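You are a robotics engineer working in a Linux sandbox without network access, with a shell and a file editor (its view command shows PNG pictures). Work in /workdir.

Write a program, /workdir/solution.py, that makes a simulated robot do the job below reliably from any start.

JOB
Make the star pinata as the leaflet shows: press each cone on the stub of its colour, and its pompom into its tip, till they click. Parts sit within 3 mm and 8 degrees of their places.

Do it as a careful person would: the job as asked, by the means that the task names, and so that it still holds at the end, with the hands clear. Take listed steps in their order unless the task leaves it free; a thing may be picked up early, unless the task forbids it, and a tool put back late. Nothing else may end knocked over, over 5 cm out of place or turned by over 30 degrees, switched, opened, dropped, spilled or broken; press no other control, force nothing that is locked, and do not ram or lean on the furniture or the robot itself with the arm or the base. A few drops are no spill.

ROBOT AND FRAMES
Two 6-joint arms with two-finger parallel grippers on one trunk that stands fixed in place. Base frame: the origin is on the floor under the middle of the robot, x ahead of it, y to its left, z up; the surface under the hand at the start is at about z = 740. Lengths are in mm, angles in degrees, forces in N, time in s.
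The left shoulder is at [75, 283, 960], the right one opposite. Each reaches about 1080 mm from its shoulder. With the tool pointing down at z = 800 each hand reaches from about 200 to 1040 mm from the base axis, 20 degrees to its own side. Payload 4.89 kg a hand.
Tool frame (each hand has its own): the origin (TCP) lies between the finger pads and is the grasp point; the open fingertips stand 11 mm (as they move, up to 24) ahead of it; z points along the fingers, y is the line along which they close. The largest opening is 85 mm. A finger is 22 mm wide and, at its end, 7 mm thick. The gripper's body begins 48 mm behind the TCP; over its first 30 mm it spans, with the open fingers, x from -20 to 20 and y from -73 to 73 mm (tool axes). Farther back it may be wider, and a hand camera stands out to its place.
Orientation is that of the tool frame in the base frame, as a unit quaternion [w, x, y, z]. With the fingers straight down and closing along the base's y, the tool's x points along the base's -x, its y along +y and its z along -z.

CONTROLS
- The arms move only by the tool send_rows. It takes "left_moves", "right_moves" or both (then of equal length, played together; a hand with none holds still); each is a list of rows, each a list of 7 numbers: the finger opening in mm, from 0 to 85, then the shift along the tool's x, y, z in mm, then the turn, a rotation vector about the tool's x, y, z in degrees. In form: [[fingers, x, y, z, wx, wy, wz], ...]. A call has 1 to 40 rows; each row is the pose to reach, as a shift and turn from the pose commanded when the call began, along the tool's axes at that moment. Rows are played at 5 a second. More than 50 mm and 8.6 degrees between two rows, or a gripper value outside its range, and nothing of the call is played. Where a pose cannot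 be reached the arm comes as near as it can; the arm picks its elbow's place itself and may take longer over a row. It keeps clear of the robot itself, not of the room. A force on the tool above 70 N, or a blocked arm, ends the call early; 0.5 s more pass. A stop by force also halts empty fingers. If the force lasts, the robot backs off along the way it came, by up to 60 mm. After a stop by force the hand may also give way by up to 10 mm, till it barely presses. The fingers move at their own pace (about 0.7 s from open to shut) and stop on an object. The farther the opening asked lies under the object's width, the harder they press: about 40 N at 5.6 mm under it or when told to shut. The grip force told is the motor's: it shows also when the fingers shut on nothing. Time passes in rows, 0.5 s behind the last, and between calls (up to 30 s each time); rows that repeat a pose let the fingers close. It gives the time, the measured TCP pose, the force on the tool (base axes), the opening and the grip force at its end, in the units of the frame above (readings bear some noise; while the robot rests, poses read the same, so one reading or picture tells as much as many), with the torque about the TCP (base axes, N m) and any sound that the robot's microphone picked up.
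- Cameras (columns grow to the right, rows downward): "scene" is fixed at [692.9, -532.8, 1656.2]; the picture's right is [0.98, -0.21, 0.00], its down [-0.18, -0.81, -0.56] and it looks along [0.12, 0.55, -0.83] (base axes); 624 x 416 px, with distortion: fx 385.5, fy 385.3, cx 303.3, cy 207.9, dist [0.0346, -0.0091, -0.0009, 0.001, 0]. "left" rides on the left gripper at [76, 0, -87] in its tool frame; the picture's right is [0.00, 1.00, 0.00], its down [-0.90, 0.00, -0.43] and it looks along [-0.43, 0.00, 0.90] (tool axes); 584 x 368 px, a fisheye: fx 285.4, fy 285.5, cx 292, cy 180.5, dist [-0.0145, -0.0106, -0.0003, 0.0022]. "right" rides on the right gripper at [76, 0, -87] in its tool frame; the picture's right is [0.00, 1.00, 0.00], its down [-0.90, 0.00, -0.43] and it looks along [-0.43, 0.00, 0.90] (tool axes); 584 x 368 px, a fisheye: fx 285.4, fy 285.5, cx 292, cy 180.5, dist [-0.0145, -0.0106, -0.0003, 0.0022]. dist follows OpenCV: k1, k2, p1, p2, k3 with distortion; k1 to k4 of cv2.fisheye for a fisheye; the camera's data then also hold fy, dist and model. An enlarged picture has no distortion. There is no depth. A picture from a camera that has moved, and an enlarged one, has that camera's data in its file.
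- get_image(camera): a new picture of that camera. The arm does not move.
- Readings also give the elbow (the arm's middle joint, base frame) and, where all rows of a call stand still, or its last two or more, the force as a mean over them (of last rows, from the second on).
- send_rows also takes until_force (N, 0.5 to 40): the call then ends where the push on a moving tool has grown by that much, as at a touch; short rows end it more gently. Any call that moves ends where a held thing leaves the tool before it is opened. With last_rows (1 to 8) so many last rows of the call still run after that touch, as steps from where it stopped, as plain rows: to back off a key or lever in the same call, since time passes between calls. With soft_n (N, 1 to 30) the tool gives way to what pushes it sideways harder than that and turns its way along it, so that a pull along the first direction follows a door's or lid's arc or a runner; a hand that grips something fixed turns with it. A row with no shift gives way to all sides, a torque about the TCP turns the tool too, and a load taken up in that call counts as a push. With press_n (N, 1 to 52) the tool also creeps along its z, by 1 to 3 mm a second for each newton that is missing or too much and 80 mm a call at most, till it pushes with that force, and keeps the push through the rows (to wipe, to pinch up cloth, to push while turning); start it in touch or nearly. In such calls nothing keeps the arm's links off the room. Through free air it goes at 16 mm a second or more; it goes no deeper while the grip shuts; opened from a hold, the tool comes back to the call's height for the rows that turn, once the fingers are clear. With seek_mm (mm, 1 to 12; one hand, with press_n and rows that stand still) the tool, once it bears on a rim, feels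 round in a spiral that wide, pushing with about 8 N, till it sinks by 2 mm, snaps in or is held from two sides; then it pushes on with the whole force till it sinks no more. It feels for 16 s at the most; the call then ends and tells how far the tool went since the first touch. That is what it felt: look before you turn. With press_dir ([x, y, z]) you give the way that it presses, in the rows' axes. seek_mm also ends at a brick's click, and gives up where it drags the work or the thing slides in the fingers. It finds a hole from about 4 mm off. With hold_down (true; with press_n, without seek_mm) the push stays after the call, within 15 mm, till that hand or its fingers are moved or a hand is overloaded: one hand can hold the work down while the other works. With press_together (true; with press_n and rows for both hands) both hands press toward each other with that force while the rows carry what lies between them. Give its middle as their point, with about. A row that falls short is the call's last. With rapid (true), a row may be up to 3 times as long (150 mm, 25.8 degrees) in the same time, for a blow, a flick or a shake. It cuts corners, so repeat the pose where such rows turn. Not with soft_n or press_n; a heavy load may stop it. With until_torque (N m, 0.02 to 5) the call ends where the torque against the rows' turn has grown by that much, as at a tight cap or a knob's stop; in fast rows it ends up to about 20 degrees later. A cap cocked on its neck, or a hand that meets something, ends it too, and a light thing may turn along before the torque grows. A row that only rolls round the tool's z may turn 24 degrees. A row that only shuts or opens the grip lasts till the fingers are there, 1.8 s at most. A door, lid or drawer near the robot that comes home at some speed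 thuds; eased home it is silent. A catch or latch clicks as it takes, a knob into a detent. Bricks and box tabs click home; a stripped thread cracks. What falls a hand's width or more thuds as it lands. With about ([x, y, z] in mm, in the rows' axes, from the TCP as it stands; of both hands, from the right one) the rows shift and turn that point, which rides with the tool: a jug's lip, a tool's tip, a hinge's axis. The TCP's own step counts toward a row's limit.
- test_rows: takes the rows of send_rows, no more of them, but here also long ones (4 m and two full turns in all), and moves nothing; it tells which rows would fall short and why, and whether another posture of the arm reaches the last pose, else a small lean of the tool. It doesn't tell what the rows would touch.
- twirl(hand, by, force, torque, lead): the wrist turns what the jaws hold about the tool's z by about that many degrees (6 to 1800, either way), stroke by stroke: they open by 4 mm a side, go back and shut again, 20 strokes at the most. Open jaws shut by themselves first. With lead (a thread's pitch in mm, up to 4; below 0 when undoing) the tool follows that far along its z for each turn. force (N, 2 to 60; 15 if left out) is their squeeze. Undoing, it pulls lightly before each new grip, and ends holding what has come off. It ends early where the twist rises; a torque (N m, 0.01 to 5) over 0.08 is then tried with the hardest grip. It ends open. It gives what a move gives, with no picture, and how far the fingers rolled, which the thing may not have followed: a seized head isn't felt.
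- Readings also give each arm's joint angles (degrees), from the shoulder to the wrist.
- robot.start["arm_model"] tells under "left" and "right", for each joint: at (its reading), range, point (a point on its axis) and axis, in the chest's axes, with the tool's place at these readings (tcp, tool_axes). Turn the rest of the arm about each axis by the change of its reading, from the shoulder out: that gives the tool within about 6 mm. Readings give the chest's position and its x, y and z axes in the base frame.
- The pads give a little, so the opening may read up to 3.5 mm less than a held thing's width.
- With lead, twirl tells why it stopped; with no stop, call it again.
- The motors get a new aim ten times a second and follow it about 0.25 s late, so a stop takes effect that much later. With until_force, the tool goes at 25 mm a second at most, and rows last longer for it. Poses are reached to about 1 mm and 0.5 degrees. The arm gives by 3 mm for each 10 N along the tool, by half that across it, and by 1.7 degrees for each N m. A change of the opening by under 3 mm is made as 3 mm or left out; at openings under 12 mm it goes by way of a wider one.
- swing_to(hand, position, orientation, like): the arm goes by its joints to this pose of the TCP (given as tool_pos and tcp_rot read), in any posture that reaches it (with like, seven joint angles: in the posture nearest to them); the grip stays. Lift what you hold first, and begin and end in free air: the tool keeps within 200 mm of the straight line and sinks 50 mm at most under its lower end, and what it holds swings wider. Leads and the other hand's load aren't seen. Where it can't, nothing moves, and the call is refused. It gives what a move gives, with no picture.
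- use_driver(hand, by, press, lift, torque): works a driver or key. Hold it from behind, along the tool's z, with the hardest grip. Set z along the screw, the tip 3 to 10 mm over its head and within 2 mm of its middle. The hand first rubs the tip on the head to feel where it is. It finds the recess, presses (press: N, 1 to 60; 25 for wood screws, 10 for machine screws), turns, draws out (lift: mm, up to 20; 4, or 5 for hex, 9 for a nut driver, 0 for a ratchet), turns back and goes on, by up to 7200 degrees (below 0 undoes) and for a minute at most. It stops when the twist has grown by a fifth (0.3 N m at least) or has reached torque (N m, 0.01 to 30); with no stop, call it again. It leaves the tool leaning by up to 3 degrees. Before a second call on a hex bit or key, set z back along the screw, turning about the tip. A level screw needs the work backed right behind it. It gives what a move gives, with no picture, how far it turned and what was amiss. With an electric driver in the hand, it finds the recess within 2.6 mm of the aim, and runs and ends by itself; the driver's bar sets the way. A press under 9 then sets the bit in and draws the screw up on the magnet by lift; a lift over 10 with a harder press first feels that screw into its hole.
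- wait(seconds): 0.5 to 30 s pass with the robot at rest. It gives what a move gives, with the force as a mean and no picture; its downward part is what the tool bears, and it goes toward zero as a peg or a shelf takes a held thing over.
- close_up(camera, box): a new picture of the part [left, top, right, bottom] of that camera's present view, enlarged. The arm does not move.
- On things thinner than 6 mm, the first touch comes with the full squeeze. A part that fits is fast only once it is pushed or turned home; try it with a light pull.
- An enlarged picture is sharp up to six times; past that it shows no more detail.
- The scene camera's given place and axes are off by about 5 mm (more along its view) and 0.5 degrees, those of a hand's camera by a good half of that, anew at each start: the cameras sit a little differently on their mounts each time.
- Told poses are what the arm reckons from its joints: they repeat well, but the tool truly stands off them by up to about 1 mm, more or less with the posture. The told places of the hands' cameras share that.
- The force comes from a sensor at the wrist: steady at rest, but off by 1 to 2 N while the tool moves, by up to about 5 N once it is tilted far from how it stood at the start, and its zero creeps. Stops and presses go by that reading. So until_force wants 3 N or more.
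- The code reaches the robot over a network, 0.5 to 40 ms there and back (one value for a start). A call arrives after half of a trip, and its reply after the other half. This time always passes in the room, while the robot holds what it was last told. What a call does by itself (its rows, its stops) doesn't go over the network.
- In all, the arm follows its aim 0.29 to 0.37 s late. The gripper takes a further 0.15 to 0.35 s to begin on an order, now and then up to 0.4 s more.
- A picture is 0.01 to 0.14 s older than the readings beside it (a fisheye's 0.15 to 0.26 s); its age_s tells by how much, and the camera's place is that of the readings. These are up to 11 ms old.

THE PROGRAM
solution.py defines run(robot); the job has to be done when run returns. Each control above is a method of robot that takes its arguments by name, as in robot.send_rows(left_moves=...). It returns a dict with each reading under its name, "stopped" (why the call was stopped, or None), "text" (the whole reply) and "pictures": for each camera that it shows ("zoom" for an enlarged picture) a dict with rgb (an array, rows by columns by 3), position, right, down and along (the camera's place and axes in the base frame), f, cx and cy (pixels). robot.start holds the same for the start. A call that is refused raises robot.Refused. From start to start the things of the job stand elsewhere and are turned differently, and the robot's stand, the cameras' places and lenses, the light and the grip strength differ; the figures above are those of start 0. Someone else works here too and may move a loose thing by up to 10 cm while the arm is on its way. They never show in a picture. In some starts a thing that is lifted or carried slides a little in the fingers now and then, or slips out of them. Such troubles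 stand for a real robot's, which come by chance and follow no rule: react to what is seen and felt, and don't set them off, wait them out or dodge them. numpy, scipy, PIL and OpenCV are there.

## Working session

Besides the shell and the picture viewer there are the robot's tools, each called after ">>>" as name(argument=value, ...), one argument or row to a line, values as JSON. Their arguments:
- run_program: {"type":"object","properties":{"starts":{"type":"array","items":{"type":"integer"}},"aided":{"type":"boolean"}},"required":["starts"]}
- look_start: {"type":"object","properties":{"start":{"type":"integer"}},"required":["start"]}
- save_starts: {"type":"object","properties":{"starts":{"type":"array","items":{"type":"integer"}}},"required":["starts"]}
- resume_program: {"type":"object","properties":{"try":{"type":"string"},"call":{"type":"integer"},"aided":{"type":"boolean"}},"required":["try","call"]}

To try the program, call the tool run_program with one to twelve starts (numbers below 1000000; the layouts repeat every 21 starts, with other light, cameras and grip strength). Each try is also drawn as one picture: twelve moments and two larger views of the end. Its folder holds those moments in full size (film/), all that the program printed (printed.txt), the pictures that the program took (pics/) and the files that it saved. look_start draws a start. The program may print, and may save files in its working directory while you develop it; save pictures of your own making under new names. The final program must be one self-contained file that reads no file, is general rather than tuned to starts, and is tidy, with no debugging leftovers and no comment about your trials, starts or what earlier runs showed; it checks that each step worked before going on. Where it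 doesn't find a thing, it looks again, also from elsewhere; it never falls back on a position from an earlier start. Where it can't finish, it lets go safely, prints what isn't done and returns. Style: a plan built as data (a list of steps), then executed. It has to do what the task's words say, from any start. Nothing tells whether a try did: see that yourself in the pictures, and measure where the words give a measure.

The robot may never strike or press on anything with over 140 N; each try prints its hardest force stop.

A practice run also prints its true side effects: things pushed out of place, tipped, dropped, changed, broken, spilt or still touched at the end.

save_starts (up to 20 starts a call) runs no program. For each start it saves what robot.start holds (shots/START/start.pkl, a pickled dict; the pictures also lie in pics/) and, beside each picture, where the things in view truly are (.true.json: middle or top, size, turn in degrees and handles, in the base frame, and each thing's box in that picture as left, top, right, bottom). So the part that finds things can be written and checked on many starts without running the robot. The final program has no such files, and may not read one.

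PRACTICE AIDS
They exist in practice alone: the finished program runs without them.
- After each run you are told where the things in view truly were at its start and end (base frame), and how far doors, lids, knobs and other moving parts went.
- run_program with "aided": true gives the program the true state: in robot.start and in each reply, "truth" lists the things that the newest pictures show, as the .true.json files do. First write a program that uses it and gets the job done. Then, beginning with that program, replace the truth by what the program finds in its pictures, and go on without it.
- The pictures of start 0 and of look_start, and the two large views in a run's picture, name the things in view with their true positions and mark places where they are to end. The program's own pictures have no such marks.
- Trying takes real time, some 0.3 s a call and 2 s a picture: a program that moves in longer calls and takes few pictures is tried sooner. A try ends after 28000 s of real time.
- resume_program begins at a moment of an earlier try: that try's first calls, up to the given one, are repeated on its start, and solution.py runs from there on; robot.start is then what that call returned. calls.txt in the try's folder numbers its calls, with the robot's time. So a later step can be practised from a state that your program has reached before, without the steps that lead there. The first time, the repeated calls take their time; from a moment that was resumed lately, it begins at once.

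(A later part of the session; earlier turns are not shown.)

```bash
cd /workdir && cat src/30_view.py src/40_find.py
```

```text
# ------------------------------------------------------------------ pictures

def camera_pose(picture):
    axes = np.array([picture["right"], picture["down"], picture["along"]], float).T
    return Pose(np.array(picture["position"], float), Rotation.from_matrix(axes).as_matrix())


class View:
    """An enlarged picture with its camera and a colour label for each pixel."""

    def __init__(self, picture, side, mount_error):
        self.side, self.told = side, camera_pose(picture)
        self.f, self.centre = float(picture["f"]), np.array([picture["cx"], picture["cy"]], float)
        self.correct(mount_error)
        self.rgb = np.asarray(picture["rgb"], np.float32) / 255
        self.hidden = np.zeros(self.rgb.shape[:2], np.uint8)
        hue, saturation, value = cv2.split(cv2.cvtColor(cv2.GaussianBlur(self.rgb, (0, 0), 0.8), cv2.COLOR_RGB2HSV))
        masks = {colour: (np.abs(wrap(hue - h)) < width) & (saturation > least) & (value > 0.1)
                 for colour, (h, width, least) in COLOURS.items()}
        masks["wood"] = (np.abs(hue - 27) < 16) & (saturation > 0.2) & (value > 0.15) & ~masks["orange"] & ~masks["yellow"]
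        masks["white"] = (saturation < 0.2) & (value > 0.8 * np.median(value))
        self.mask = {name: mask.astype(np.uint8) for name, mask in masks.items()}
        drab = ~np.any(list(masks.values()), 0) | (value < 0.18) | masks["wood"] & (value < 0.5 * np.median(value))
        self.drab = cv2.dilate(cv2.erode(drab.astype(np.uint8), np.ones((5, 5))), np.ones((9, 9)))  # what may be a hand

    def correct(self, error):
        self.camera = self.told.times(Pose(np.array(error[:3], float), spin(error[3:])))

    def project(self, points):
        v = (points - self.camera.p) @ self.camera.R
        return v[..., :2] / np.maximum(v[..., 2:], 5.0) * self.f + self.centre

    def rays(self, pixels):
        pixels = np.asarray(pixels, float)
        v = np.concatenate([(pixels - self.centre) / self.f, np.ones(pixels.shape[:-1] + (1,))], -1)
        return v @ self.camera.R.T / np.linalg.norm(v, axis=-1, keepdims=True)

    def on_level(self, pixels, z):
        rays = self.rays(pixels)
        return self.camera.p + rays * (z - self.camera.p[2]) / np.minimum(rays[..., 2:], -1e-3)

    def scale(self, point):
        """Pixels to the mm at a point."""
        return self.f / max((point - self.camera.p) @ self.camera.z, 5.0)

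    def sample(self, image, pixels, outside=0.0):
        grid = np.asarray(pixels, np.float32)
        flat = grid.reshape(-1, grid.shape[-2], 2)
        blocks = [cv2.remap(image, flat[i:i + 30000], None, cv2.INTER_LINEAR, borderValue=[outside] * 3)
                  for i in range(0, len(flat), 30000)]
        return np.concatenate(blocks).reshape(grid.shape[:-1] + image.shape[2:])

    def sees(self, points):
        pixels = np.atleast_2d(self.project(points))
        return self.sample(self.hidden, pixels, 1) == 0

    def paint(self, points, canvas=None):
        """The filled outline of a convex body."""
        canvas = np.zeros_like(self.hidden) if canvas is None else canvas
        pixels = np.clip(self.project(points), -20000, 20000).astype(np.float32)
        cv2.fillConvexPoly(canvas, np.round(cv2.convexHull(pixels) * 4).astype(np.int32), 1, shift=2)
        return canvas

    def without(self, bodies):
        """The same view with these convex bodies marked as hiding what lies behind them."""
        view = copy.copy(self)
        view.hidden = self.hidden.copy()
        for points in bodies:
            if ((points - self.camera.p) @ self.camera.z).min() > 10:
                self.paint(points, view.hidden)
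        return view

    def hide(self, pose, boxes):
        """Marks what a hand covers: the drab pixels within its boxes."""
        corners = [pose.apply(list(itertools.product(*zip(np.subtract(lo, 2), np.add(hi, 2))))) for lo, hi, _ in boxes]
        self.hidden |= self.without(corners).hidden & self.drab

    def facing(self, ring, least):
        """The sides of a ring that face the camera, as indices of their two ends."""
        outward, sight = ring - ring.mean(0), self.camera.p - ring
        first = np.flatnonzero((outward * sight).sum(1) > least * norm(outward[0]) * norm(sight[0]))
        return first, (first + 1) % len(ring)

    def edges(self, pieces, index, reach):
        """Finds the picture's edges across the outline of one piece.

        Gives for each edge two of the piece's points with the share between them, the
        outline's normal, and the edge's pixel. A piece without a colour takes any edge.
        """
        points, colour, seam = pieces[index]
        pixels = self.project(points)
        if seam:
            hull, follow = self.facing(points[:len(points) // 2], 0.3)
            inner = pixels[hull + len(points) // 2]
        else:
            hull = cv2.convexHull(pixels.astype(np.float32), returnPoints=False)[:, 0]
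            follow, inner = np.roll(hull, -1), pixels.mean(0)
        if len(hull) < 3 or np.ptp(pixels, axis=0).max() > 4000:
            return None
        run = pixels[follow] - pixels[hull]
        length = np.maximum(np.linalg.norm(run, axis=1), 1e-6)
        start = np.r_[0, np.cumsum(length)]
        along = np.arange(0, start[-1], np.clip(start[-1] / 150, 2.5, 8.0))
        k = np.searchsorted(start, along, "right") - 1
        share = (along - start[k]) / length[k]
        spot = pixels[hull[k]] + run[k] * share[:, None]
        normal = np.c_[run[k, 1], -run[k, 0]] / length[k, None]
        normal *= np.sign(((pixels[hull] - inner)[k] * normal).sum(1))[:, None]

        cover = self.hidden.copy()
        for other in pieces[:index] + pieces[index + 1:]:
            if other.colour and colour in (other.colour, None) and not (seam or other.seam):
                self.paint(other.points, cover)
        free = self.sample(cover, spot + 1.5 * normal, 1) == 0
        reach = max(2.0, round(reach * self.scale(points.mean(0))))
        shade = round(3 * self.scale(points.mean(0)))  # a shaded rim may lose its colour this far in
        offset = np.arange(-reach - 4 - shade, reach + 4.1, 0.5)
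        line = spot[:, None] + normal[:, None] * offset[None, :, None]
        profile = self.sample(self.rgb, line)
        slope = np.linalg.norm(profile[:, 4:] - profile[:, :-4], axis=2) ** 2
        slope = np.pad(slope, ((0, 0), (2, 2)))
        if colour is None:
            score = np.sqrt(slope) / (profile.mean((1, 2))[:, None] + 0.05) / 0.12
            nearness = 1 - 0.5 * (offset / reach) ** 2
        else:
            inside = self.sample(self.mask[colour].astype(np.float32), line, 0.5)
            last = np.maximum.accumulate(np.where(inside > 0.9, np.arange(len(offset)), -len(offset)), 1)
            tint = np.take_along_axis(profile, np.maximum(last, 0)[..., None], 1)
            alike = np.linalg.norm(profile - tint, axis=2) < np.minimum(0.1, 0.35 * np.linalg.norm(tint, axis=2))
            inside[alike & (np.arange(len(offset)) - last < 2 * shade)] = 1
            inside[self.sample(self.hidden, line) > 0] = 0.5
            score = cv2.filter2D(inside, -1, np.r_[np.ones(7), 0, -np.ones(7)][None] / 7)
            nearness = 1 - 0.15 * np.abs(offset) / reach
        best = np.argmax((score * nearness)[:, 8 + 2 * shade:-8], 1) + 8 + 2 * shade
        good = free & (score[np.arange(len(best)), best] > 0.75)
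        window = best[:, None] + np.arange(-5, 6)
        weight = np.take_along_axis(slope, window, 1)
        weight = np.maximum(weight - 0.3 * weight.max(1, keepdims=True), 0) + 1e-12
        edge = spot + normal * ((weight * offset[window]).sum(1) / weight.sum(1))[:, None]
        if not good.any():
            return None
        return hull[k][good], follow[k][good], share[good], normal[good], edge[good]


Fit = namedtuple("Fit", "x gaps")


def fit_outlines(views, bodies, place, spread, reaches, start=None):
    """Moves bodies till their outlines lie on the pictures' edges.

    bodies are lists of pieces; place(x) gives their poses (and may correct the cameras).
    x is held near zero with the given spread; the reaches (mm) narrow the search in turn.
    The result's gaps tell, for each body, how far the edges lie from its outline.
    """
    spread = np.asarray(spread, float)
    x = np.zeros(len(spread)) if start is None else np.array(start, float)
    for reach in reaches:
        poses, found = place(x), []
        pieces = [piece._replace(points=pose.apply(piece.points)) for pose, body in zip(poses, bodies) for piece in body]
        for b, body in enumerate(bodies):
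            for view in views:
                rows = []
                for i, (points, _, _) in enumerate(body, sum(map(len, bodies[:b]))):
                    hit = view.edges(pieces, i, reach)
                    if hit:
                        first, second, share, normal, edge = hit
                        rows.append(np.c_[points[first] + (points[second] - points[first]) * share[:, None],
                                          normal, edge])
                if rows:
                    rows = np.vstack(rows)
                    found.append((b, view, rows, view.scale(poses[b].apply(rows[:, :3].mean(0)))))

        def gaps(x):
            poses = place(x)
            return [((view.project(poses[b].apply(rows[:, :3])) - rows[:, 5:]) * rows[:, 3:5]).sum(1) / scale
                    for b, view, rows, scale in found]

        def residuals(x):
            tolerance = max(0.25, reach / 4)
            gap = np.concatenate(gaps(x) + [np.zeros(0)]) / tolerance
            return np.r_[0.5 * np.sign(gap) * np.sqrt(np.log1p(gap ** 2)), x / spread]

        x = least_squares(residuals, x, x_scale=spread, diff_step=None, max_nfev=8).x
    final = gaps(x)
    return Fit(x, [np.concatenate([g for g, item in zip(final, found) if item[0] == b] + [np.zeros(0)])
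                   for b in range(len(bodies))])


def support(gaps, within=0.8):
    """How many edges agree with an outline."""
    return int((np.abs(gaps) < within).sum())


def nudged(pose, x):
    """The pose shifted by x[:3] and leant by x[3:5] about its own x and y."""
    return Pose(pose.p + x[:3], pose.R @ spin([x[3], x[4], 0]))


def slid(pot, x):
    """The pot shifted on the table by x[:2] and turned by x[2]."""
    return Pose(pot.p + [x[0], x[1], 0], spin([0, 0, x[2]]) @ pot.R)


def likeness(views, pieces, pose):
    """How well a body's colour fills its outline, but for its band, and ends there: 0 to 1, or None if unseen."""
    points, colour, scores = pose.apply(pieces[0].points), pieces[0].colour, []
    rings = [pose.apply(piece.points[:len(piece.points) // 2]) for piece in pieces if piece.seam]
    for view in views:
        if ((points - view.camera.p) @ view.camera.z).min() < 30:
            continue
        hull = cv2.convexHull(view.project(points).astype(np.float32))[:, 0]
        rim = math.ceil(5 * view.scale(points[0]))
        low = np.maximum(np.floor(hull.min(0)).astype(int) - rim, 0)
        high = np.minimum(np.ceil(hull.max(0)).astype(int) + rim + 1, view.hidden.shape[::-1])
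        if (high <= low).any():
            continue
        window = np.s_[low[1]:high[1], low[0]:high[0]]
        corners = np.round((hull - low) * 4).astype(np.int32)
        shape = cv2.fillConvexPoly(np.zeros_like(view.hidden[window]), corners, 1, shift=2)
        around = cv2.polylines(shape.copy(), [corners], True, 1, 2 * rim, shift=2) > shape
        band = np.zeros_like(shape)
        if rings:
            first, second = view.facing(rings[0], 0.0)
            lower, upper = np.round((view.project(np.array(rings)) - low) * 4).astype(np.int32)
            cv2.fillPoly(band, list(np.stack([lower[first], lower[second], upper[second], upper[first]], 1)), 1, shift=2)
        shown, tinted = view.hidden[window] == 0, view.mask[colour][window] > 0
        inside = shown & (shape > 0)
        if inside.sum() > 0.3 * cv2.contourArea(hull):
            scores.append((inside & (tinted ^ (band > 0))).sum() / (inside.sum() + (around & shown & tinted).sum()))
    return float(np.mean(scores)) if scores else None


# ------------------------------------------------------------------ finding things

WORK_AREA = ((520.0, -760.0), (1120.0, 760.0))  # what the arms can reach of the table's level


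def blobs(view, colour, level, least, most):
    """Middles, on the given level, of the colour's patches that measure least to most mm2."""
    _, _, stats, middles = cv2.connectedComponentsWithStats(view.mask[colour] * (view.hidden == 0).astype(np.uint8))
    for area, pixel in zip(stats[1:, cv2.CC_STAT_AREA], middles[1:]):
        point = view.on_level(pixel, level)
        inside = (point[:2] > WORK_AREA[0]).all() and (point[:2] < WORK_AREA[1]).all()
        if inside and least < area / view.scale(point) ** 2 < most:
            yield pixel


def find_pot(views, fitted, height):
    """The pot's pose, from the colours of its stubs or cones; None if it isn't in the views."""
    out = {colour: 100.0 if ("cone", colour) in fitted else 66.0 for colour in COLOURS}
    yaws = np.radians(np.arange(0, 360, 5.0))
    offsets = np.array(list(itertools.product(np.arange(-24, 25, 4.0), repeat=2)))
    best, best_score = None, 0.5
    for view in views:
        for pixel in blobs(view, TOP, height + out[TOP], 600, 9000):
            middles = np.c_[view.on_level(pixel, height + out[TOP])[:2] + offsets, np.full(len(offsets), height)]
            score, count = 0.0, 1.0
            for colour in COLOURS:
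                for x, y, z in stub_pose(colour, out[colour]).apply(revolve([(0, 9.0)], 4)):
                    turned = np.c_[x * np.cos(yaws) - y * np.sin(yaws), x * np.sin(yaws) + y * np.cos(yaws), z + 0 * yaws]
                    for other in views:
                        pixels = other.project(middles[:, None] + turned)
                        shown = other.sample(other.hidden, pixels, 1) == 0
                        score, count = score + shown * other.sample(other.mask[colour], pixels), count + shown
            score = score / np.maximum(count, 20)
            if score.max() > best_score:
                i, j = np.unravel_index(np.argmax(score), score.shape)
                best, best_score = pot_pose(*middles[i, :2], math.degrees(yaws[j]), height), score.max()
    if best is None:
        return None
    return slid(best, fit_outlines(views, [pot_pieces(fitted)], lambda x: [slid(best, x)], [8, 8, 8], (9, 5, 2.5, 1.2)).x)


def pot_likeness(view, pot, fitted):
    """How well a view shows the pot's nearer stubs or cones at this pose: 0 to 1."""
    scores = []
    for colour in COLOURS:
        stub = pot.times(stub_pose(colour))
        if stub.z @ unit(view.camera.p - pot.p) > 0.1:
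            profile = FLANGE + ([(SEAT["cone"] + s, r) for s, r in CONE] if ("cone", colour) in fitted else PLUG)
            scores.append(likeness([view], stub.apply(revolve(profile, 20)), colour))
    scores = sorted(score for score in scores if score is not None)
    return float(np.mean(scores[len(scores) // 2:])) if scores else 0.0


def fit_cameras(views, pot):
    """The pot's pose and each hand camera's mounting error, from views of the bare pot."""
    def errors(x):
        return {"left": x[4:10], "right": x[10:16]}

    def place(x):
        for view in views:
            view.correct(errors(x)[view.side])
        return [slid(pot, x).shifted(x[3] * UP)]

    x = fit_outlines(views, [pot_pieces([])], place, [10, 10, 10, 1] + [4, 4, 4, 0.4, 0.4, 0.4] * 2, (8, 4, 2, 1, 1)).x
    return place(x)[0], errors(x)


def guesses(view, kind, colour):
    """Poses that a part may have if it makes one of the view's patches of its colour."""
    if kind == "pompom":
        for pixel in blobs(view, colour, TABLE + BALL, 200, 1500):
            for lift in (0.0, BOARDS[kind][1]):
                yield Pose(view.on_level(pixel, TABLE + BALL + lift), np.eye(3))
        return
    for pixel in blobs(view, colour, TABLE + 25, 500, 6000):
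        yield Pose(view.on_level(pixel, TABLE + 45) - 38 * UP, np.eye(3))
        for azimuth in range(0, 360, 15):
            yield Pose(view.on_level(pixel, TABLE + 21), frame(heading(azimuth, -7))).backed(48)


def refit(views, kind, colour, pose, reaches, spread=(6.0, 10.0)):
    """The pose near the given one at which a cone or a pompom's ball fits the pictures best."""
    points = OUTLINE["cone"] if kind == "cone" else OUTLINE["ball"]
    shift, lean = spread
    rise = shift if len(views) > 1 else min(shift, 3.0 if kind == "cone" else 1.0)
    fit = fit_outlines(views, [[(points, colour)]], lambda x: [nudged(pose, x)],
                       [shift, shift, rise] + [lean if kind == "cone" else 1e-3] * 2, reaches)
    return nudged(pose, fit.x)


def find_part(views, kind, colour, prior=None):
    """The pose of a loose part and how like it the pictures are there (a pompom's axis stays open)."""
    points = OUTLINE["cone"] if kind == "cone" else OUTLINE["ball"]

    def rated(poses):
        scores = [likeness(views, pose.apply(points), colour) or 0.0 for pose in poses]
        return [(scores[i], poses[i]) for i in np.argsort(scores)[::-1] if scores[i] > 0.2]

    poses = [pose for view in views for pose in guesses(view, kind, colour)]
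    tries = [pose for _, pose in rated(poses)[:3]] + [pose for _, pose in rated([prior] if prior else [])]
    fits = rated([refit(views, kind, colour, pose, (9, 5, 2.5, 1.5)) for pose in tries])
    return fits[0] if fits else (0.0, None)


def fringe_lines(view, centre, colour):
    """Normals, line directions and weights of the slits and tiers seen on a pompom's ball."""
    scale = view.scale(centre)
    grey = cv2.GaussianBlur(np.log(view.rgb.max(2) + 0.03), (0, 0), max(0.6, 0.1 * scale))
    gx, gy = cv2.Scharr(grey, -1, 1, 0), cv2.Scharr(grey, -1, 0, 1)
    tensor = cv2.GaussianBlur(np.dstack([gx * gx - gy * gy, 2 * gx * gy, gx * gx + gy * gy]), (0, 0), max(0.8, 0.3 * scale))
    normals = DIRECTIONS[DIRECTIONS @ unit(view.camera.p - centre) > 0.42]
    points = centre + normals * (BALL + FRINGE) / 2
    shown = view.sees(points) & (view.sample(cv2.erode(view.mask[colour], np.ones((5, 5))), view.project(points)) > 0)
    if shown.sum() < 30:
        return np.zeros((0, 7))
    normals, pixels = normals[shown], view.project(points[shown])
    a, b, power = view.sample(tensor, pixels).T + 1e-9
    turn = 0.5 * np.arctan2(b, a)
    lines = np.cross(np.cross(view.rays(pixels), view.rays(pixels + np.c_[-np.sin(turn), np.cos(turn)])), normals)
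    weight = (a * a + b * b) / power ** 2 * np.minimum(np.sqrt(power / np.median(power)), 2)
    return np.c_[normals, lines / np.linalg.norm(lines, axis=1, keepdims=True), weight]


def fringe_score(axes, lines):
    """How well the fringe runs along the meridians and parallels about each axis (at most 1)."""
    u, v = axes @ lines[:, 3:6].T, axes @ np.cross(lines[:, :3], lines[:, 3:6]).T
    return (2 * ((u * u - v * v) / (u * u + v * v + 1e-3)) ** 2 - 1) @ lines[:, 6] / (lines[:, 6].sum() + 1e-9)


def peg_score(view, centre, colour, axes):
    """Evidence in one view for a peg that points against each of the axes."""
    spine = centre - axes[:, None] * np.linspace(BALL_FLAT + 1.5, PEG_END - 2.5, 9)[None, :, None]
    sight = spine - view.camera.p
    sight /= np.linalg.norm(sight, axis=2, keepdims=True)
    across = np.cross(sight, axes[:, None])
    breadth = np.linalg.norm(across, axis=2)
    across /= breadth[..., None] + 1e-9
    depth = ((spine - centre) * sight).sum(2)
    clear = np.linalg.norm(spine - centre - depth[..., None] * sight, axis=2) > FRINGE + 0.5
    shown = (clear | (depth < 0)) & (view.sample(view.hidden, view.project(spine), 1) == 0)
    grey = np.log(view.rgb + 0.04)
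    steps = []
    for side in (across, -across):
        inner, middle, outer, beyond = (view.sample(grey, view.project(spine + side * (PEG_RADIUS + out)))
                                        for out in (-1.6, -0.55, 0.55, 1.6))
        steps.append(np.linalg.norm(middle - outer, axis=2)
                     - 0.35 * np.linalg.norm(outer - beyond, axis=2) - 0.1 * np.linalg.norm(inner - middle, axis=2))
    first, second = np.clip(np.array(steps) / 0.2, 0, 1)
    tinted = view.sample(view.mask[colour], view.project(spine))
    evidence = np.where(clear, (0.3 * (first + second) + np.minimum(first, second) - 0.5) * breadth, 0.5) - 1.2 * tinted
    return (evidence * shown).mean(1)


def find_axis(views, centre, colour, plausible):
    """A pompom's axis from its fringe and its peg; plausible(axes) rates axes beforehand."""
    lines = np.vstack([fringe_lines(view, centre, colour) for view in views])
    coarse = DIRECTIONS[::2]
    rating = fringe_score(coarse, lines[::2]) + plausible(coarse)
    grid = np.array(list(itertools.product(np.arange(-14, 14.1, 1.4), repeat=2)))
    options = []
    for _ in range(3):
        seed = coarse[np.argmax(rating)]
        rating[coarse @ seed > 0.93] = -np.inf
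        axes = np.c_[np.tan(np.radians(grid)), np.ones(len(grid))] @ frame(seed).T
        axes /= np.linalg.norm(axes, axis=1, keepdims=True)
        score = fringe_score(axes, lines) + plausible(axes) + sum(peg_score(view, centre, colour, axes) for view in views)
        options.append((score.max(), axes[np.argmax(score)]))
    return max(options, key=lambda option: option[0])[1]


def resting_axes(centre):
    """Rates a resting pompom's axes: the peg can't reach into the table; mostly it lies on it or stands."""
    def plausible(axes):
        tip = centre[2] - PEG_END * axes[:, 2]
        return 0.15 * (np.abs(tip - TABLE - 2) < 3) - 2.0 * (tip < TABLE - 3) - 0.3 * (tip > centre[2] + 14)
    return plausible


def resting_pompom(views, colour, centre):
    """The pose of a loose pompom whose ball has been found."""
    pose = Pose(centre, frame(find_axis(views, centre, colour, resting_axes(centre))))
    spread = [2, 2, 2 if len(views) > 1 else 0.7, 4, 4]
    pose = nudged(pose, fit_outlines(views, [part_pieces(("pompom", colour))], lambda x: [nudged(pose, x)], spread, (2, 1.5, 1)).x)
    return Pose(pose.p, np.eye(3)) if angle(pose.z, UP) < 12 else pose


def after_slip(views, part, pose, tool):
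    """A held part's rough pose: it may have slid or turned between the fingers."""
    kind, colour = part
    if kind == "pompom":
        centre = refit(views, kind, colour, pose, (8, 4, 2)).p
        axis = find_axis(views, centre, colour, lambda axes: 0.5 * (axes @ pose.z - 1) - 2.0 * (axes @ pose.z < 0.3))
        return Pose(centre, spin(swing(pose.z, axis)) @ pose.R)
    pads, options = tool.p + 12 * tool.z, []
    for turn, x, z in itertools.product(range(-32, 33, 8), (-7, 0, 7), (-7, 0, 7)):
        R = spin(tool.R[:, 1] * turn)
        slipped = Pose(pads + R @ (pose.p - pads) + tool.R @ [x, 0, z], R @ pose.R)
        score = likeness(views, slipped.apply(OUTLINE[kind][::2]), colour) or 0.0
        options.append((score - abs(turn) / 600 - math.hypot(x, z) / 300, slipped))
    return max(options, key=lambda option: option[0])[1]


def fit_joint(views, part, pose, pot, fitted):
    """The poses of a part and of the pot that is to take it, from a picture by one hand or by each."""
    eyes = [view.camera for view in views]

    def place(x):
        for view, eye in zip(views[1:], eyes[1:]):
            view.camera = eye.shifted(x[11:])  # the two arms don't quite agree on where things are
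        return [nudged(pose, x), Pose(pot.p + x[5:8], spin(x[8:11]) @ pot.R)]

    spread = [4, 4, 4, 6, 6] + [4, 4, 1, 1, 1, 3] + [0.7] * 3
    reaches = (7, 4, 2, 1.2) if part[0] == "cone" else (4, 2, 1.5, 1)
    return place(fit_outlines(views, [part_pieces(part), pot_pieces(fitted)], place, spread, reaches).x)


def top_view(view, low, high, level, step):
    """The pixels of a level grid (rows along x, columns along y) and which of them are in sight."""
    x, y = np.meshgrid(np.arange(low[0], high[0], step), np.arange(low[1], high[1], step), indexing="ij")
    pixels = view.project(np.dstack([x, y, np.full_like(x, level)]))
    return pixels, view.sample(view.hidden, pixels, 1) == 0


def board_corners(kind, pose, layers=(0.0,)):
    """Corners of a board, whose pose lies in the middle of its top."""
    side, thickness = BOARDS[kind]
    return pose.apply([(x * side / 2, y * side / 2, -depth * thickness) for x in (-1, 1) for y in (-1, 1) for depth in layers])


def find_board(views, kind, near):
    """A board's pose about a place: it is a little yellower than the table and has sharp edges."""
    (side, thickness), step = BOARDS[kind], 2.0
    low, level = near[:2] - 290, TABLE + thickness
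    tint, sharp, count = 0.0, 0.0, 1e-3
    for view in views:
        pixels, shown = top_view(view, low, low + 580, level, step)
        wood = shown & (view.sample(cv2.erode(view.mask["wood"], np.ones((3, 3))), pixels) > 0)
        if wood.sum() < 2000:
            continue
        red, green, blue = cv2.split(cv2.GaussianBlur(view.sample(view.rgb, pixels), (0, 0), 0.7))
        yellow = (green - blue) / np.maximum(red - blue, 0.02)
        grey = np.log(green + 0.03)
        detail = grey - cv2.GaussianBlur(grey, (0, 0), 1.5)
        slopes = np.dstack([cv2.Sobel(detail, -1, 0, 1), cv2.Sobel(detail, -1, 1, 0)])
        tint = tint + wood * np.clip((yellow - np.median(yellow[wood])) / 0.1, -0.6, 1.2)
        sharp = sharp + wood[..., None] * slopes / 0.12
        count = count + wood
    if np.ndim(count) == 0:
        return None
    tint, sharp = tint / count, sharp / count[..., None]
    x, y = np.meshgrid(*[np.arange(-90, 91) * step] * 2, indexing="ij")
    best, best_score = None, 0.15
    for yaw in np.arange(0, 90, 1.5):
        ahead, left = heading(yaw)[:2], heading(yaw + 90)[:2]
        u, v = np.abs(x * ahead[0] + y * ahead[1]), np.abs(x * left[0] + y * left[1])
        out = np.maximum(u, v) - side / 2
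        band = np.clip(-out / step, -1, 1) * (np.abs(out) < 20)
        score = cv2.filter2D(tint, -1, band / (band > 0).sum(), borderType=cv2.BORDER_CONSTANT)
        for normal, part in ((ahead, u >= v), (left, u < v)):
            line = np.clip(1 - np.abs(out) / step, 0, 1) * part
            score += cv2.filter2D(np.minimum(np.abs(sharp @ normal), 1), -1, 0.35 * line / line.sum(),
                                  borderType=cv2.BORDER_CONSTANT)
        if score.max() > best_score:
            middle = low + step * np.array(np.unravel_index(np.argmax(score), score.shape))
            best, best_score = Pose(np.r_[middle, level], spin([0, 0, yaw])), score.max()
    return best


def largest_patch(views, name, low, high, closing):
    """The convex outline (x, y) of the largest patch of a colour on the table's level."""
    step, found = 4.0, False
    for view in views:
        pixels, shown = top_view(view, low, high, TABLE, step)
        patch = (shown & (view.sample(view.mask[name], pixels) > 0)).astype(np.uint8)
        found = found | (cv2.morphologyEx(patch, cv2.MORPH_OPEN, np.ones((closing, closing))) > 0)
    count, labels, stats, _ = cv2.connectedComponentsWithStats(found.astype(np.uint8))
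    if count < 2 or stats[1:, cv2.CC_STAT_AREA].max() < 400:
        return None
    cells = np.argwhere(labels == 1 + np.argmax(stats[1:, cv2.CC_STAT_AREA]))
    return cv2.convexHull((cells * step + low).astype(np.float32))


def find_table(views):
    return largest_patch(views, "wood", np.array([400.0, -1000.0]), (1200.0, 1000.0), 6)


def find_leaflet(views):
    """The leaning leaflet as a box (pose, half sizes), from its lower edge on the table."""
    outline = largest_patch(views, "white", np.array([850.0, -600.0]), (1300.0, 700.0), 3)
    if outline is None:
        return None
    corners = cv2.approxPolyDP(outline, 10, True)[:, 0].astype(float)
    sides = [(a, b) for a, b in zip(corners, np.roll(corners, -1, 0))
             if abs((b - a)[1]) > abs((b - a)[0]) and min(a[0], b[0]) < corners[:, 0].min() + 30]
    if not sides:
        return None
    first, second = sorted(max(sides, key=lambda side: norm(side[1] - side[0])), key=lambda corner: corner[0])
    width, height, lean = LEAFLET
    along = np.r_[unit(second - first), 0.0]
    upward = heading(azimuth_of(along) - math.copysign(90, along[1]), 90 - lean)
    middle = np.r_[first, TABLE] + along * width / 2 + upward * height / 2
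    return Pose(middle, frame(upward, along)), np.array([width / 2 + 15, 12.0, height / 2 + 10])
```

```bash
cd /workdir && cat src/50_plan.py
```

```text
# ------------------------------------------------------------------ planning

class World:
    """What is known of the things on the table. A part is named (kind, colour)."""

    def __init__(self):
        self.pot, self.fitted, self.loose = None, [], {}
        self.boards, self.leaflet, self.table = {}, None, None
        self.height = TABLE + POT_HEIGHT  # of the pot's middle
        self.failed = []  # tool poses of grasps that were blocked or came up empty

    def upright(self, pot):
        """The pot's pose as it stands on the table."""
        return pot_pose(pot.p[0], pot.p[1], azimuth_of(pot.R[:, 0]), self.height)

    def seat(self, part):
        """The pose of a part that is home."""
        return self.pot.times(stub_pose(part[1], SEAT[part[0]]))

    def joint(self, part):
        """Where a part first meets what takes it."""
        seat = self.seat(part)
        return seat.p + seat.z * (OVERLAP["cone"] if part[0] == "cone" else -BALL_FLAT)

    def inland(self, point):
        """How far a point lies inside the table's edge."""
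        return cv2.pointPolygonTest(self.table, (float(point[0]), float(point[1])), True)

    def solids(self, skip=(), hands=(), floor=TABLE):
        solids = Solids(floor)
        if self.pot and "pot" not in skip:
            solids.add_pot(self.pot, [part for part in self.fitted if part not in skip])
        for part, pose in self.loose.items():
            if part not in skip:
                solids.add_part(part[0], pose)
        for kind, pose in self.boards.items():
            side, thickness = BOARDS[kind]
            solids.boxes.append((pose.backed(thickness / 2), np.array([side, side, thickness]) / 2))
        if self.leaflet:
            solids.boxes.append(self.leaflet)
        for hand in hands:
            solids.balls += list(hand.bulk())
        return solids

    def covers(self):
        """Convex bodies that stand in the way of a look for loose parts."""
        bodies = [points * 1.06 for points, _ in pot_pieces(self.fitted)]
        bodies += [sphere(100) * (POT_RADIUS + 5), revolve([(-POT_HEIGHT, POT_RADIUS + 2), (-50.0, 25.0)])]
        bodies = [self.pot.apply(points) for points in bodies]
        if self.leaflet:
            pose, half = self.leaflet
            bodies.append(pose.apply(list(itertools.product(*zip(-half, half)))))
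        return bodies


def within_reach(arm, pose):
    """The pose, drawn towards the arm's base as far as it takes to reach it."""
    inward = unit((arm.base - pose.p) * [1, 1, 0])
    return next((pose.shifted(inward * by) for by in range(0, 301, 20) if arm.reaches(pose.shifted(inward * by))), None)


def rest_pose(hand):
    return Pose(np.array([500.0, 400.0 * hand.arm.side, 1100.0]), frame(-UP, heading(180)))


def room_at(hand, solids, poses, gap, least=0.0):
    """The least clearance of hand and arm at the poses, or the first one under least; -inf out of reach."""
    room = math.inf
    for pose in poses:
        room = min(room, solids.clearance(hand.balls(pose, gap)) if hand.arm.reaches(pose) else -math.inf)
        if room < least:
            break
    return room


def find_route(hand, goal, opening, solids):
    """Poses to pass on a clear way to the goal, the goal included; None if there is none."""
    start, gaps = hand.pose, {round(hand.gap), round(opening)}

    def room(pose, gaps):
        if not hand.arm.reaches(pose, 4.0):
            return -math.inf
        return min(solids.clearance(hand.balls(pose, each, hand.load)) for each in gaps)

    # Near its ends a way may be as tight as they are.
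    ends = [(pose.p, max(min(tight - 1.5, 0.6 * tight), -30)) for pose, tight in ((start, room(start, gaps)), (goal, room(goal, [opening])))]
    known = {}

    def clear(a, b):
        if (id(a), id(b)) not in known:
            at, count = hand.arm.path(a, b, 20.0, 8.0)
            known[id(a), id(b)] = all(room(pose, gaps) > min(15, *(tight + 0.12 * norm(pose.p - p) for p, tight in ends))
                                      for pose in map(at, np.linspace(0, 1, count + 1)[1:]))
        return known[id(a), id(b)]

    def raised(pose, height):
        return pose if pose.p[2] > height - 20 else within_reach(hand.arm, Pose(np.r_[pose.p[:2], height], pose.R))

    def rows(route):
        return sum(5 + hand.arm.path(a, b, 42.0, 7.5)[1] for a, b in zip([start] + route, route))

    def way_out(pose):
        ways = [-pose.z, UP] + [heading(azimuth, 25) for azimuth in range(0, 360, 45)]
        return pose.shifted(70 * max(ways, key=lambda way: sum(min(room(pose.shifted(by * way), gaps), by) / by for by in (10, 30, 70))))

    if clear(start, goal):
        return [goal]
    routes, rest = [], rest_pose(hand)
    leave, arrive = way_out(start), way_out(goal)
    for height in (900, 960, 1020, 1080, 1140):
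        up, down = raised(start, height), raised(goal, height)
        routes += [[up], [down], [up, down], [leave, down], [up, arrive], [up, rest, down],
                   [leave, raised(leave, height), down], [leave, raised(leave, height), raised(arrive, height), arrive]]
    routes = [[pose for pose, before in zip(route, [start] + route) if pose is not before and pose is not goal] + [goal]
              for route in routes + [[leave], [arrive], [leave, arrive]] if all(route)]
    return next((route for route in sorted(routes, key=rows) if all(map(clear, [start] + route, route))), None)


def viewpoints(hand, target, wishes, solids, rolls=(0, 45, -45, 90, -90, 135, -135)):
    """Tool poses, best first, for a look at the target; wishes are (cost, direction, distance)."""
    now, toward = hand.pose, unit((hand.arm.base - target) * [1, 1, 0]) - 0.5 * UP
    options = []
    for cost, direction, distance in wishes:
        hindrance = max(0.0, 16 - solids.distance(target + np.outer(np.arange(40, distance, 10), direction)).min()) / 8
        for roll in rolls:
            pose = hand.aim(target, direction, distance, spin(direction * roll) @ toward)
            if hand.arm.reaches(pose):
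                effort = abs(hand.arm.roll(pose) - hand.arm.roll(now)) + angle(pose.z, now.z) + norm(pose.p - now.p) / 6
                options.append((cost + hindrance + effort / 250, pose))
    ranked = (pose for _, pose in sorted(options, key=lambda option: option[0]))
    return (pose for pose in ranked if room_at(hand, solids, [pose], hand.gap) > 20)


def load_pose(tool, pose):
    """A part's pose in the tool frame, with its free roll set so that its x faces the hand."""
    held = tool.inverse().times(pose)
    return Pose(held.p, frame(held.z, -UP - [0.01, 0, 0]))


def pinched_width(kind, load):
    """The width at which the pads meet a part that has this pose in the tool frame."""
    if kind == "pompom":
        return 2 * BALL
    pad = np.array(list(itertools.product(np.linspace(-11, 11, 23), [load.p[1]], fingertip(40) - np.arange(38))))
    x, y, s = load.inverse().apply(pad).T
    return 2 * math.sqrt(max(0.0, (np.interp(s, *zip(*CONE), left=0.0, right=0.0) ** 2 - x * x - y * y).max()))


def setting_pose(world, part, load, hand, helper, opening, near=None):
    """(cost, tool pose with the load at its seat) that leaves room and lets both cameras see; or None."""
    kind, seat, joint = part[0], world.seat(part), world.joint(part)
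    if pinched_width(kind, load) > 2 * cone_radius(17):
        return None  # fingers on a cone's collar slide under the push; on its taper they wedge
    solids, eye = world.solids(hands=[helper]), helper.pose.times(helper.mount).p
    sight = joint + seat.z * (80 if kind == "cone" else 20) + np.outer(np.arange(8, 140, 4.0), unit(eye - joint))
    options, best = [], None
    for turn in range(-180, 180, 10):
        tool = Pose(seat.p, seat.R @ spin([0, 0, turn])).times(load.inverse())
        if tool.z[2] < -0.05 and hand.arm.reaches(tool):
            joints, own = hand.arm.joints(tool), unit(tool.times(hand.mount).p - joint)
            apart = angle(own, eye - joint)
            cost = angle(tool.z, -UP) / 120 + abs(joints[5]) / 400 + abs(joints[4] - 90) / 150
            cost += max(0, 55 - min(apart, 180 - apart)) / 25 + (kind == "pompom") * max(0, 55 - angle(own, seat.z)) / 25
            options.append((cost + (norm(spin_of(near.R.T @ tool.R)) / 25 if near else 0), tool))
    for cost, tool in sorted(options, key=lambda option: option[0]):
        if best and cost > best[0]:
            break
        outside = tool.shifted(seat.z * (OVERLAP[kind] + STANDOFF))
        room = room_at(hand, solids, [tool.shifted(-2 * seat.z), outside, tool.backed(25), tool.backed(50)], opening, least=2.5)
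        if room > 2.5:
            skin = outside.apply(hand_balls(opening)[::3, :3])
            cost += max(0, 6 - room) / 10 + max(0, 8 - np.linalg.norm(skin[:, None] - sight, axis=2).min()) / 6
            best = (cost, tool) if not best or cost < best[0] else best
    return best


Grasp = namedtuple("Grasp", "cost tool opening width direct")


def grasp_options(kind, pose):
    """Ways to pinch a part across its axis: (cost, tool pose, opening, width at the pads, the way's name)."""
    axis, down = pose.z, frame(pose.z, -UP)[:, 0]
    upright = angle(axis, UP) < 25
    rolls = range(-180, 180, 15) if upright else (0, 10, -10, 20, -20, 32, -32, 45, -45)
    # A spot is (place on the axis, its way ahead of the tool's origin, its way off the pads' middle, cost).
    if kind == "cone":
        leans, easiest = ((28, 36, 45, 60), 36) if upright else ((50, 60, 68, 76, 85, 95, 105, 120), 76)
        spots = ((38, 12, 0, 0.0), (38, 17, 0, 0.3), (52, 17, 0, 0.7), (52, 20, 0, 1.2), (14, 14, 0, 0.2))
        twists, margins = (180,) if upright else (0, 180), ((7.0, 0.0), (4.0, 0.5))
    else:
        leans, easiest = ((0, 14, 28), 28) if upright else ((40, 53, 66, 80, 95, 110), 66)
        spots = ((0, 18, 0, 0.0), (0, 20, 0, 0.4), (0, 20, 4.5, 1.0), (0, 20, -4.5, 1.0), (0, 21.5, 0, 2.5))
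        twists = (180, 0) if upright else (180, 160, -160, 135, -135, 110, -110, 90, -90, 65, -65, 30, -30, 0)
        margins = ((5.0, 0.0), (3.0, 0.5))
    for lean, roll in itertools.product(leans, rolls):
        side, c, s = spin(axis * roll) @ down, math.cos(math.radians(lean)), math.sin(math.radians(lean))
        plain = frame(side * s - axis * c, axis * s + side * c)
        tilt = angle(plain[:, 2], -UP)
        for twist in twists if tilt < 60 else ():
            axes = plain @ spin([0, 0, twist])
            cost = abs(lean - easiest) / 60 + tilt / 100 + min(abs(wrap(twist - twists[0])) / 50, 0.6)
            cost += 0 if upright else abs(roll) / 50
            if kind == "cone":  # seen along its axis, a cone mirrors the table and loses its colour
                cost += max(0, 38 - angle(axes @ EYE, axis)) / 25
            for (place, ahead, off, spot_cost), (margin, tight_cost) in itertools.product(spots, margins):
                width = 2 * (cone_radius(place - 11) if kind == "cone" else BALL)
                tool = Pose(pose.p + axis * place - axes @ [off, 0, ahead], axes)
                yield cost + spot_cost + tight_cost, tool, width + 2 * margin, width, (lean, twist, place, ahead, off)


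def choose_grasp(world, part, pose, hand, helper=None, steady=False):
    """The best clear grasp; it is direct if the part can be set on from it while the helper looks on."""
    solids, itself = world.solids(skip=[part], hands=[hand.rig.other(hand)]), Solids(-math.inf)
    itself.add_part(part[0], pose)
    now, settings, options, best = hand.pose, {}, [], None
    for cost, tool, *rest in grasp_options(part[0], pose):
        turn = angle(tool.z, now.z) + angle(tool.R[:, 0], now.R[:, 0])
        cost += sum(1.5 for other in world.failed if norm(other.p - tool.p) < 12 and abs(other.R[:, 1] @ tool.R[:, 1]) > 0.9)
        options.append((cost + turn / (60 if steady else 900), tool, *rest))
    for cost, tool, opening, width, way in sorted(options, key=lambda option: option[0]):
        if best and cost > best.cost:
            break
        fingers = placed(hand_balls(opening), tool)
        if solids.clearance(fingers[fingers[:, 3] == 0]) < 1.5 or itself.clearance(fingers) < 1.5:
            continue
        poses = [tool.backed(by) for by in (0, 12, 30, APPROACH)]
        room = min(room_at(hand, solids, poses, opening), room_at(hand, solids, [tool, tool.shifted(LIFT * UP)], width - 2),
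                   itself.clearance(placed(hand_balls(width), tool)) + 4)
        if room < 1.5:
            continue
        cost += 0.3 * max(0, 4 - room) + 0.1 * max(0, 7 - room_at(hand, solids, poses[:1], opening))
        if helper and way not in settings and (not best or cost < best.cost):
            settings[way] = setting_pose(world, part, load_pose(tool, pose), hand, helper, width + RELEASE)
        cost += 0 if not helper else settings[way][0] if settings.get(way) else 3.0
        if not best or cost < best.cost:
            best = Grasp(cost, tool, opening, width, bool(settings.get(way)))
    return best


def landing_poses(world, hand, worker):
    """Tool poses, best first, that lay the held part on a free spot in the worker's easy reach."""
    (kind, _), load = hand.load
    around, solids = world.solids(floor=-math.inf), world.solids(hands=[hand.rig.other(hand)])
    spots = np.array(list(itertools.product(np.arange(640, 960, 20.0), np.arange(-600, 601, 20.0), [TABLE + 15])))
    free = around.distance(spots) - (60 if kind == "cone" else 28)
    far = np.linalg.norm((spots - worker.arm.base)[:, :2], axis=1)
    off = worker.arm.side * (spots[:, 1] - world.pot.p[1])
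    inland = np.array([world.inland(spot) for spot in spots])
    costs = (np.maximum(0, 40 - free) / 20 + np.maximum(0, far - 780) / 50 + np.maximum(0, 230 - off) / 40
             + np.maximum(0, 120 - inland) / 30 + np.linalg.norm(spots - hand.pose.p, axis=1) / 500)
    rests = [(-11.0, 46.0), (90.0, 0.0)] if kind == "cone" else [(24.0, 0.0), (0.0, 0.0), (-20.0, 0.0), (60.0, 0.0)]
    options = []
    for index in [i for i in np.argsort(costs) if free[i] > 12 and inland[i] > 70][:6]:
        home = azimuth_of(worker.arm.base - spots[index]) + (0 if kind == "cone" else 180)
        for (order, (rise, middle)), azimuth, roll in itertools.product(enumerate(rests), range(-180, 180, 30), range(-90, 91, 15)):
            axis = heading(home + azimuth, rise)
            pose = Pose(spots[index] - axis * middle, frame(axis, UP + 1e-2 * heading(home + azimuth + 180)) @ spin([0, 0, roll]))
            lowest = placed(part_balls(kind), pose)
            tool = pose.shifted(UP * (TABLE + 1.0 - (lowest[:, 2] - lowest[:, 3]).min())).times(load.inverse())
            if angle(tool.z, -UP) < 55:
                options.append((costs[index] + 0.6 * order + angle(tool.z, -UP) / 60 + max(0, abs(azimuth) - 60) / 90, tool))
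    ranked = (tool for _, tool in sorted(options, key=lambda option: option[0]))
    return (tool for tool in ranked
            if room_at(hand, solids, [tool, tool.backed(APPROACH), tool.shifted(LIFT * UP)], hand.gap + RELEASE) > 1.5)


def choose_station(world, kind, hands):
    """Where the pot serves best: in both hands' reach and away from the parts of this kind."""
    pot = world.pot.p
    others, leaflet = world.solids(skip=["pot"], floor=-math.inf), Solids(-math.inf)
    leaflet.boxes = [world.leaflet] if world.leaflet else []
    waiting = np.array([pose.p + pose.z * 40 * (kind == "cone") for part, pose in world.loose.items() if part[0] == kind] or [pot + 999])

    def room(points):
        return np.minimum(others.distance(points - UP * (POT_HEIGHT - 5)) - POT_RADIUS, others.distance(points) - 90)

    spots = np.array(list(itertools.product(np.arange(660, 860, 10.0), np.arange(-200, 201, 10.0), [pot[2]])))
    apart = np.linalg.norm((spots[:, None] - waiting)[..., :2], axis=2).min(1)
    costs = (np.maximum(0, 250 - apart) + 1.2 * np.abs(spots[:, 0] - 750) + 0.15 * np.linalg.norm(spots - pot, axis=1)
             + 2 * np.maximum(0, 35 - room(spots)) + 3 * np.maximum(0, 220 - leaflet.distance(spots + 60 * UP)))
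    for spot in spots[np.argsort(costs)]:
        above = Pose(np.r_[spot[:2], pot[2] + 215], frame(-UP, heading(180)))
        way = room(np.linspace(pot, spot, 12))
        if (way[-1] > 10 and way.min() > min(6, way[0] - 1) and world.inland(spot) > POT_RADIUS + 25
                and all(hand.arm.reaches(above) for hand in hands)):
            return spot
    return None


def pot_grip(world, azimuth, tilt=0.0):
    """(tool pose, width, way down) for a hold on the top stub or its cone; the camera faces the azimuth."""
    capped = ("cone", TOP) in world.fitted
    height, width, way = (SEAT["cone"] + 27, 2 * cone_radius(27), 70.0) if capped else (FLANGE[1][0] + 1.5, 2 * PLUG[0][1], 40.0)
    z = heading(azimuth + 180, tilt - 90)
    tips = world.pot.p + UP * (height + 11 * math.sin(math.radians(tilt)))
    return Pose(tips - z * fingertip(width), frame(z, heading(azimuth))), width, way


def pot_path(pot, place, turn, tool):
    """Tool poses that slide the held pot to a place and turn it by so many degrees."""
    count = max(2, math.ceil(max(norm(place - pot.p) / 18, abs(turn) / 7.5)))
    grip = pot.inverse().times(tool)
    return [slid(pot, np.r_[(place - pot.p)[:2], turn] * t).times(grip) for t in eased(count)]


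def follows(arm, poses):
    """Whether the arm reaches all poses without its last joint passing its stop."""
    return all(map(arm.reaches, poses)) and np.abs(np.diff([arm.roll(pose) for pose in poses])).max(initial=0) < 60


def backing_pose(world, part, helper, worker):
    """The tool pose at which the shut fingers touch the end of the spike opposite the part's; or None."""
    colour = RING[(RING.index(part[1]) + 3) % 6]
    length = max([PLUG[-1][0]] + [SEAT[kind] + OUTER_END[kind] for kind in SEAT if (kind, colour) in world.fitted])
    end, solids = world.pot.times(stub_pose(colour, length + fingertip(0))), world.solids(hands=[worker])
    poses = [helper.arm.rolled(end.p, -end.z, roll) for roll in range(-150, 151, 15)]
    poses.sort(key=lambda pose: abs(helper.arm.roll(pose) - helper.arm.roll(helper.pose)))
    return next((pose for pose in poses if helper.arm.reaches(pose.backed(-GIVE * max(PUSHES)))
                 and room_at(helper, solids, [pose.backed(by) for by in (12, CLEAR)], 0) > 9), None)


def watching_wishes(part, side):
    """From where the helper best sees a part being set on by the hand of this side."""
    azimuth, rise = (225, 25) if part[1] == TOP else (SERVING + 90, 38)
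    return [(abs(aside) / 60 + higher / 40 + (distance - 260) / 200, heading(side * (azimuth + aside), rise + higher), distance)
            for aside in (0, 15, -15, 30) for higher in (0, 12) for distance in (260, 310)]


def finding_wishes(kind, pose, arm):
    """From where a loose part is best seen: from well above, and a cone from its side."""
    home, nearest = azimuth_of(arm.base - pose.p), 250 if kind == "cone" else 200
    return [(abs(aside) / 150 + abs(rise - 58) / 60 + farther / 150 + (kind == "cone") * abs(heading(home + aside, rise) @ pose.z),
             heading(home + aside, rise), nearest + farther)
            for aside in range(-90, 91, 30) for rise in (58, 75) for farther in (0, 70, 150)]
```

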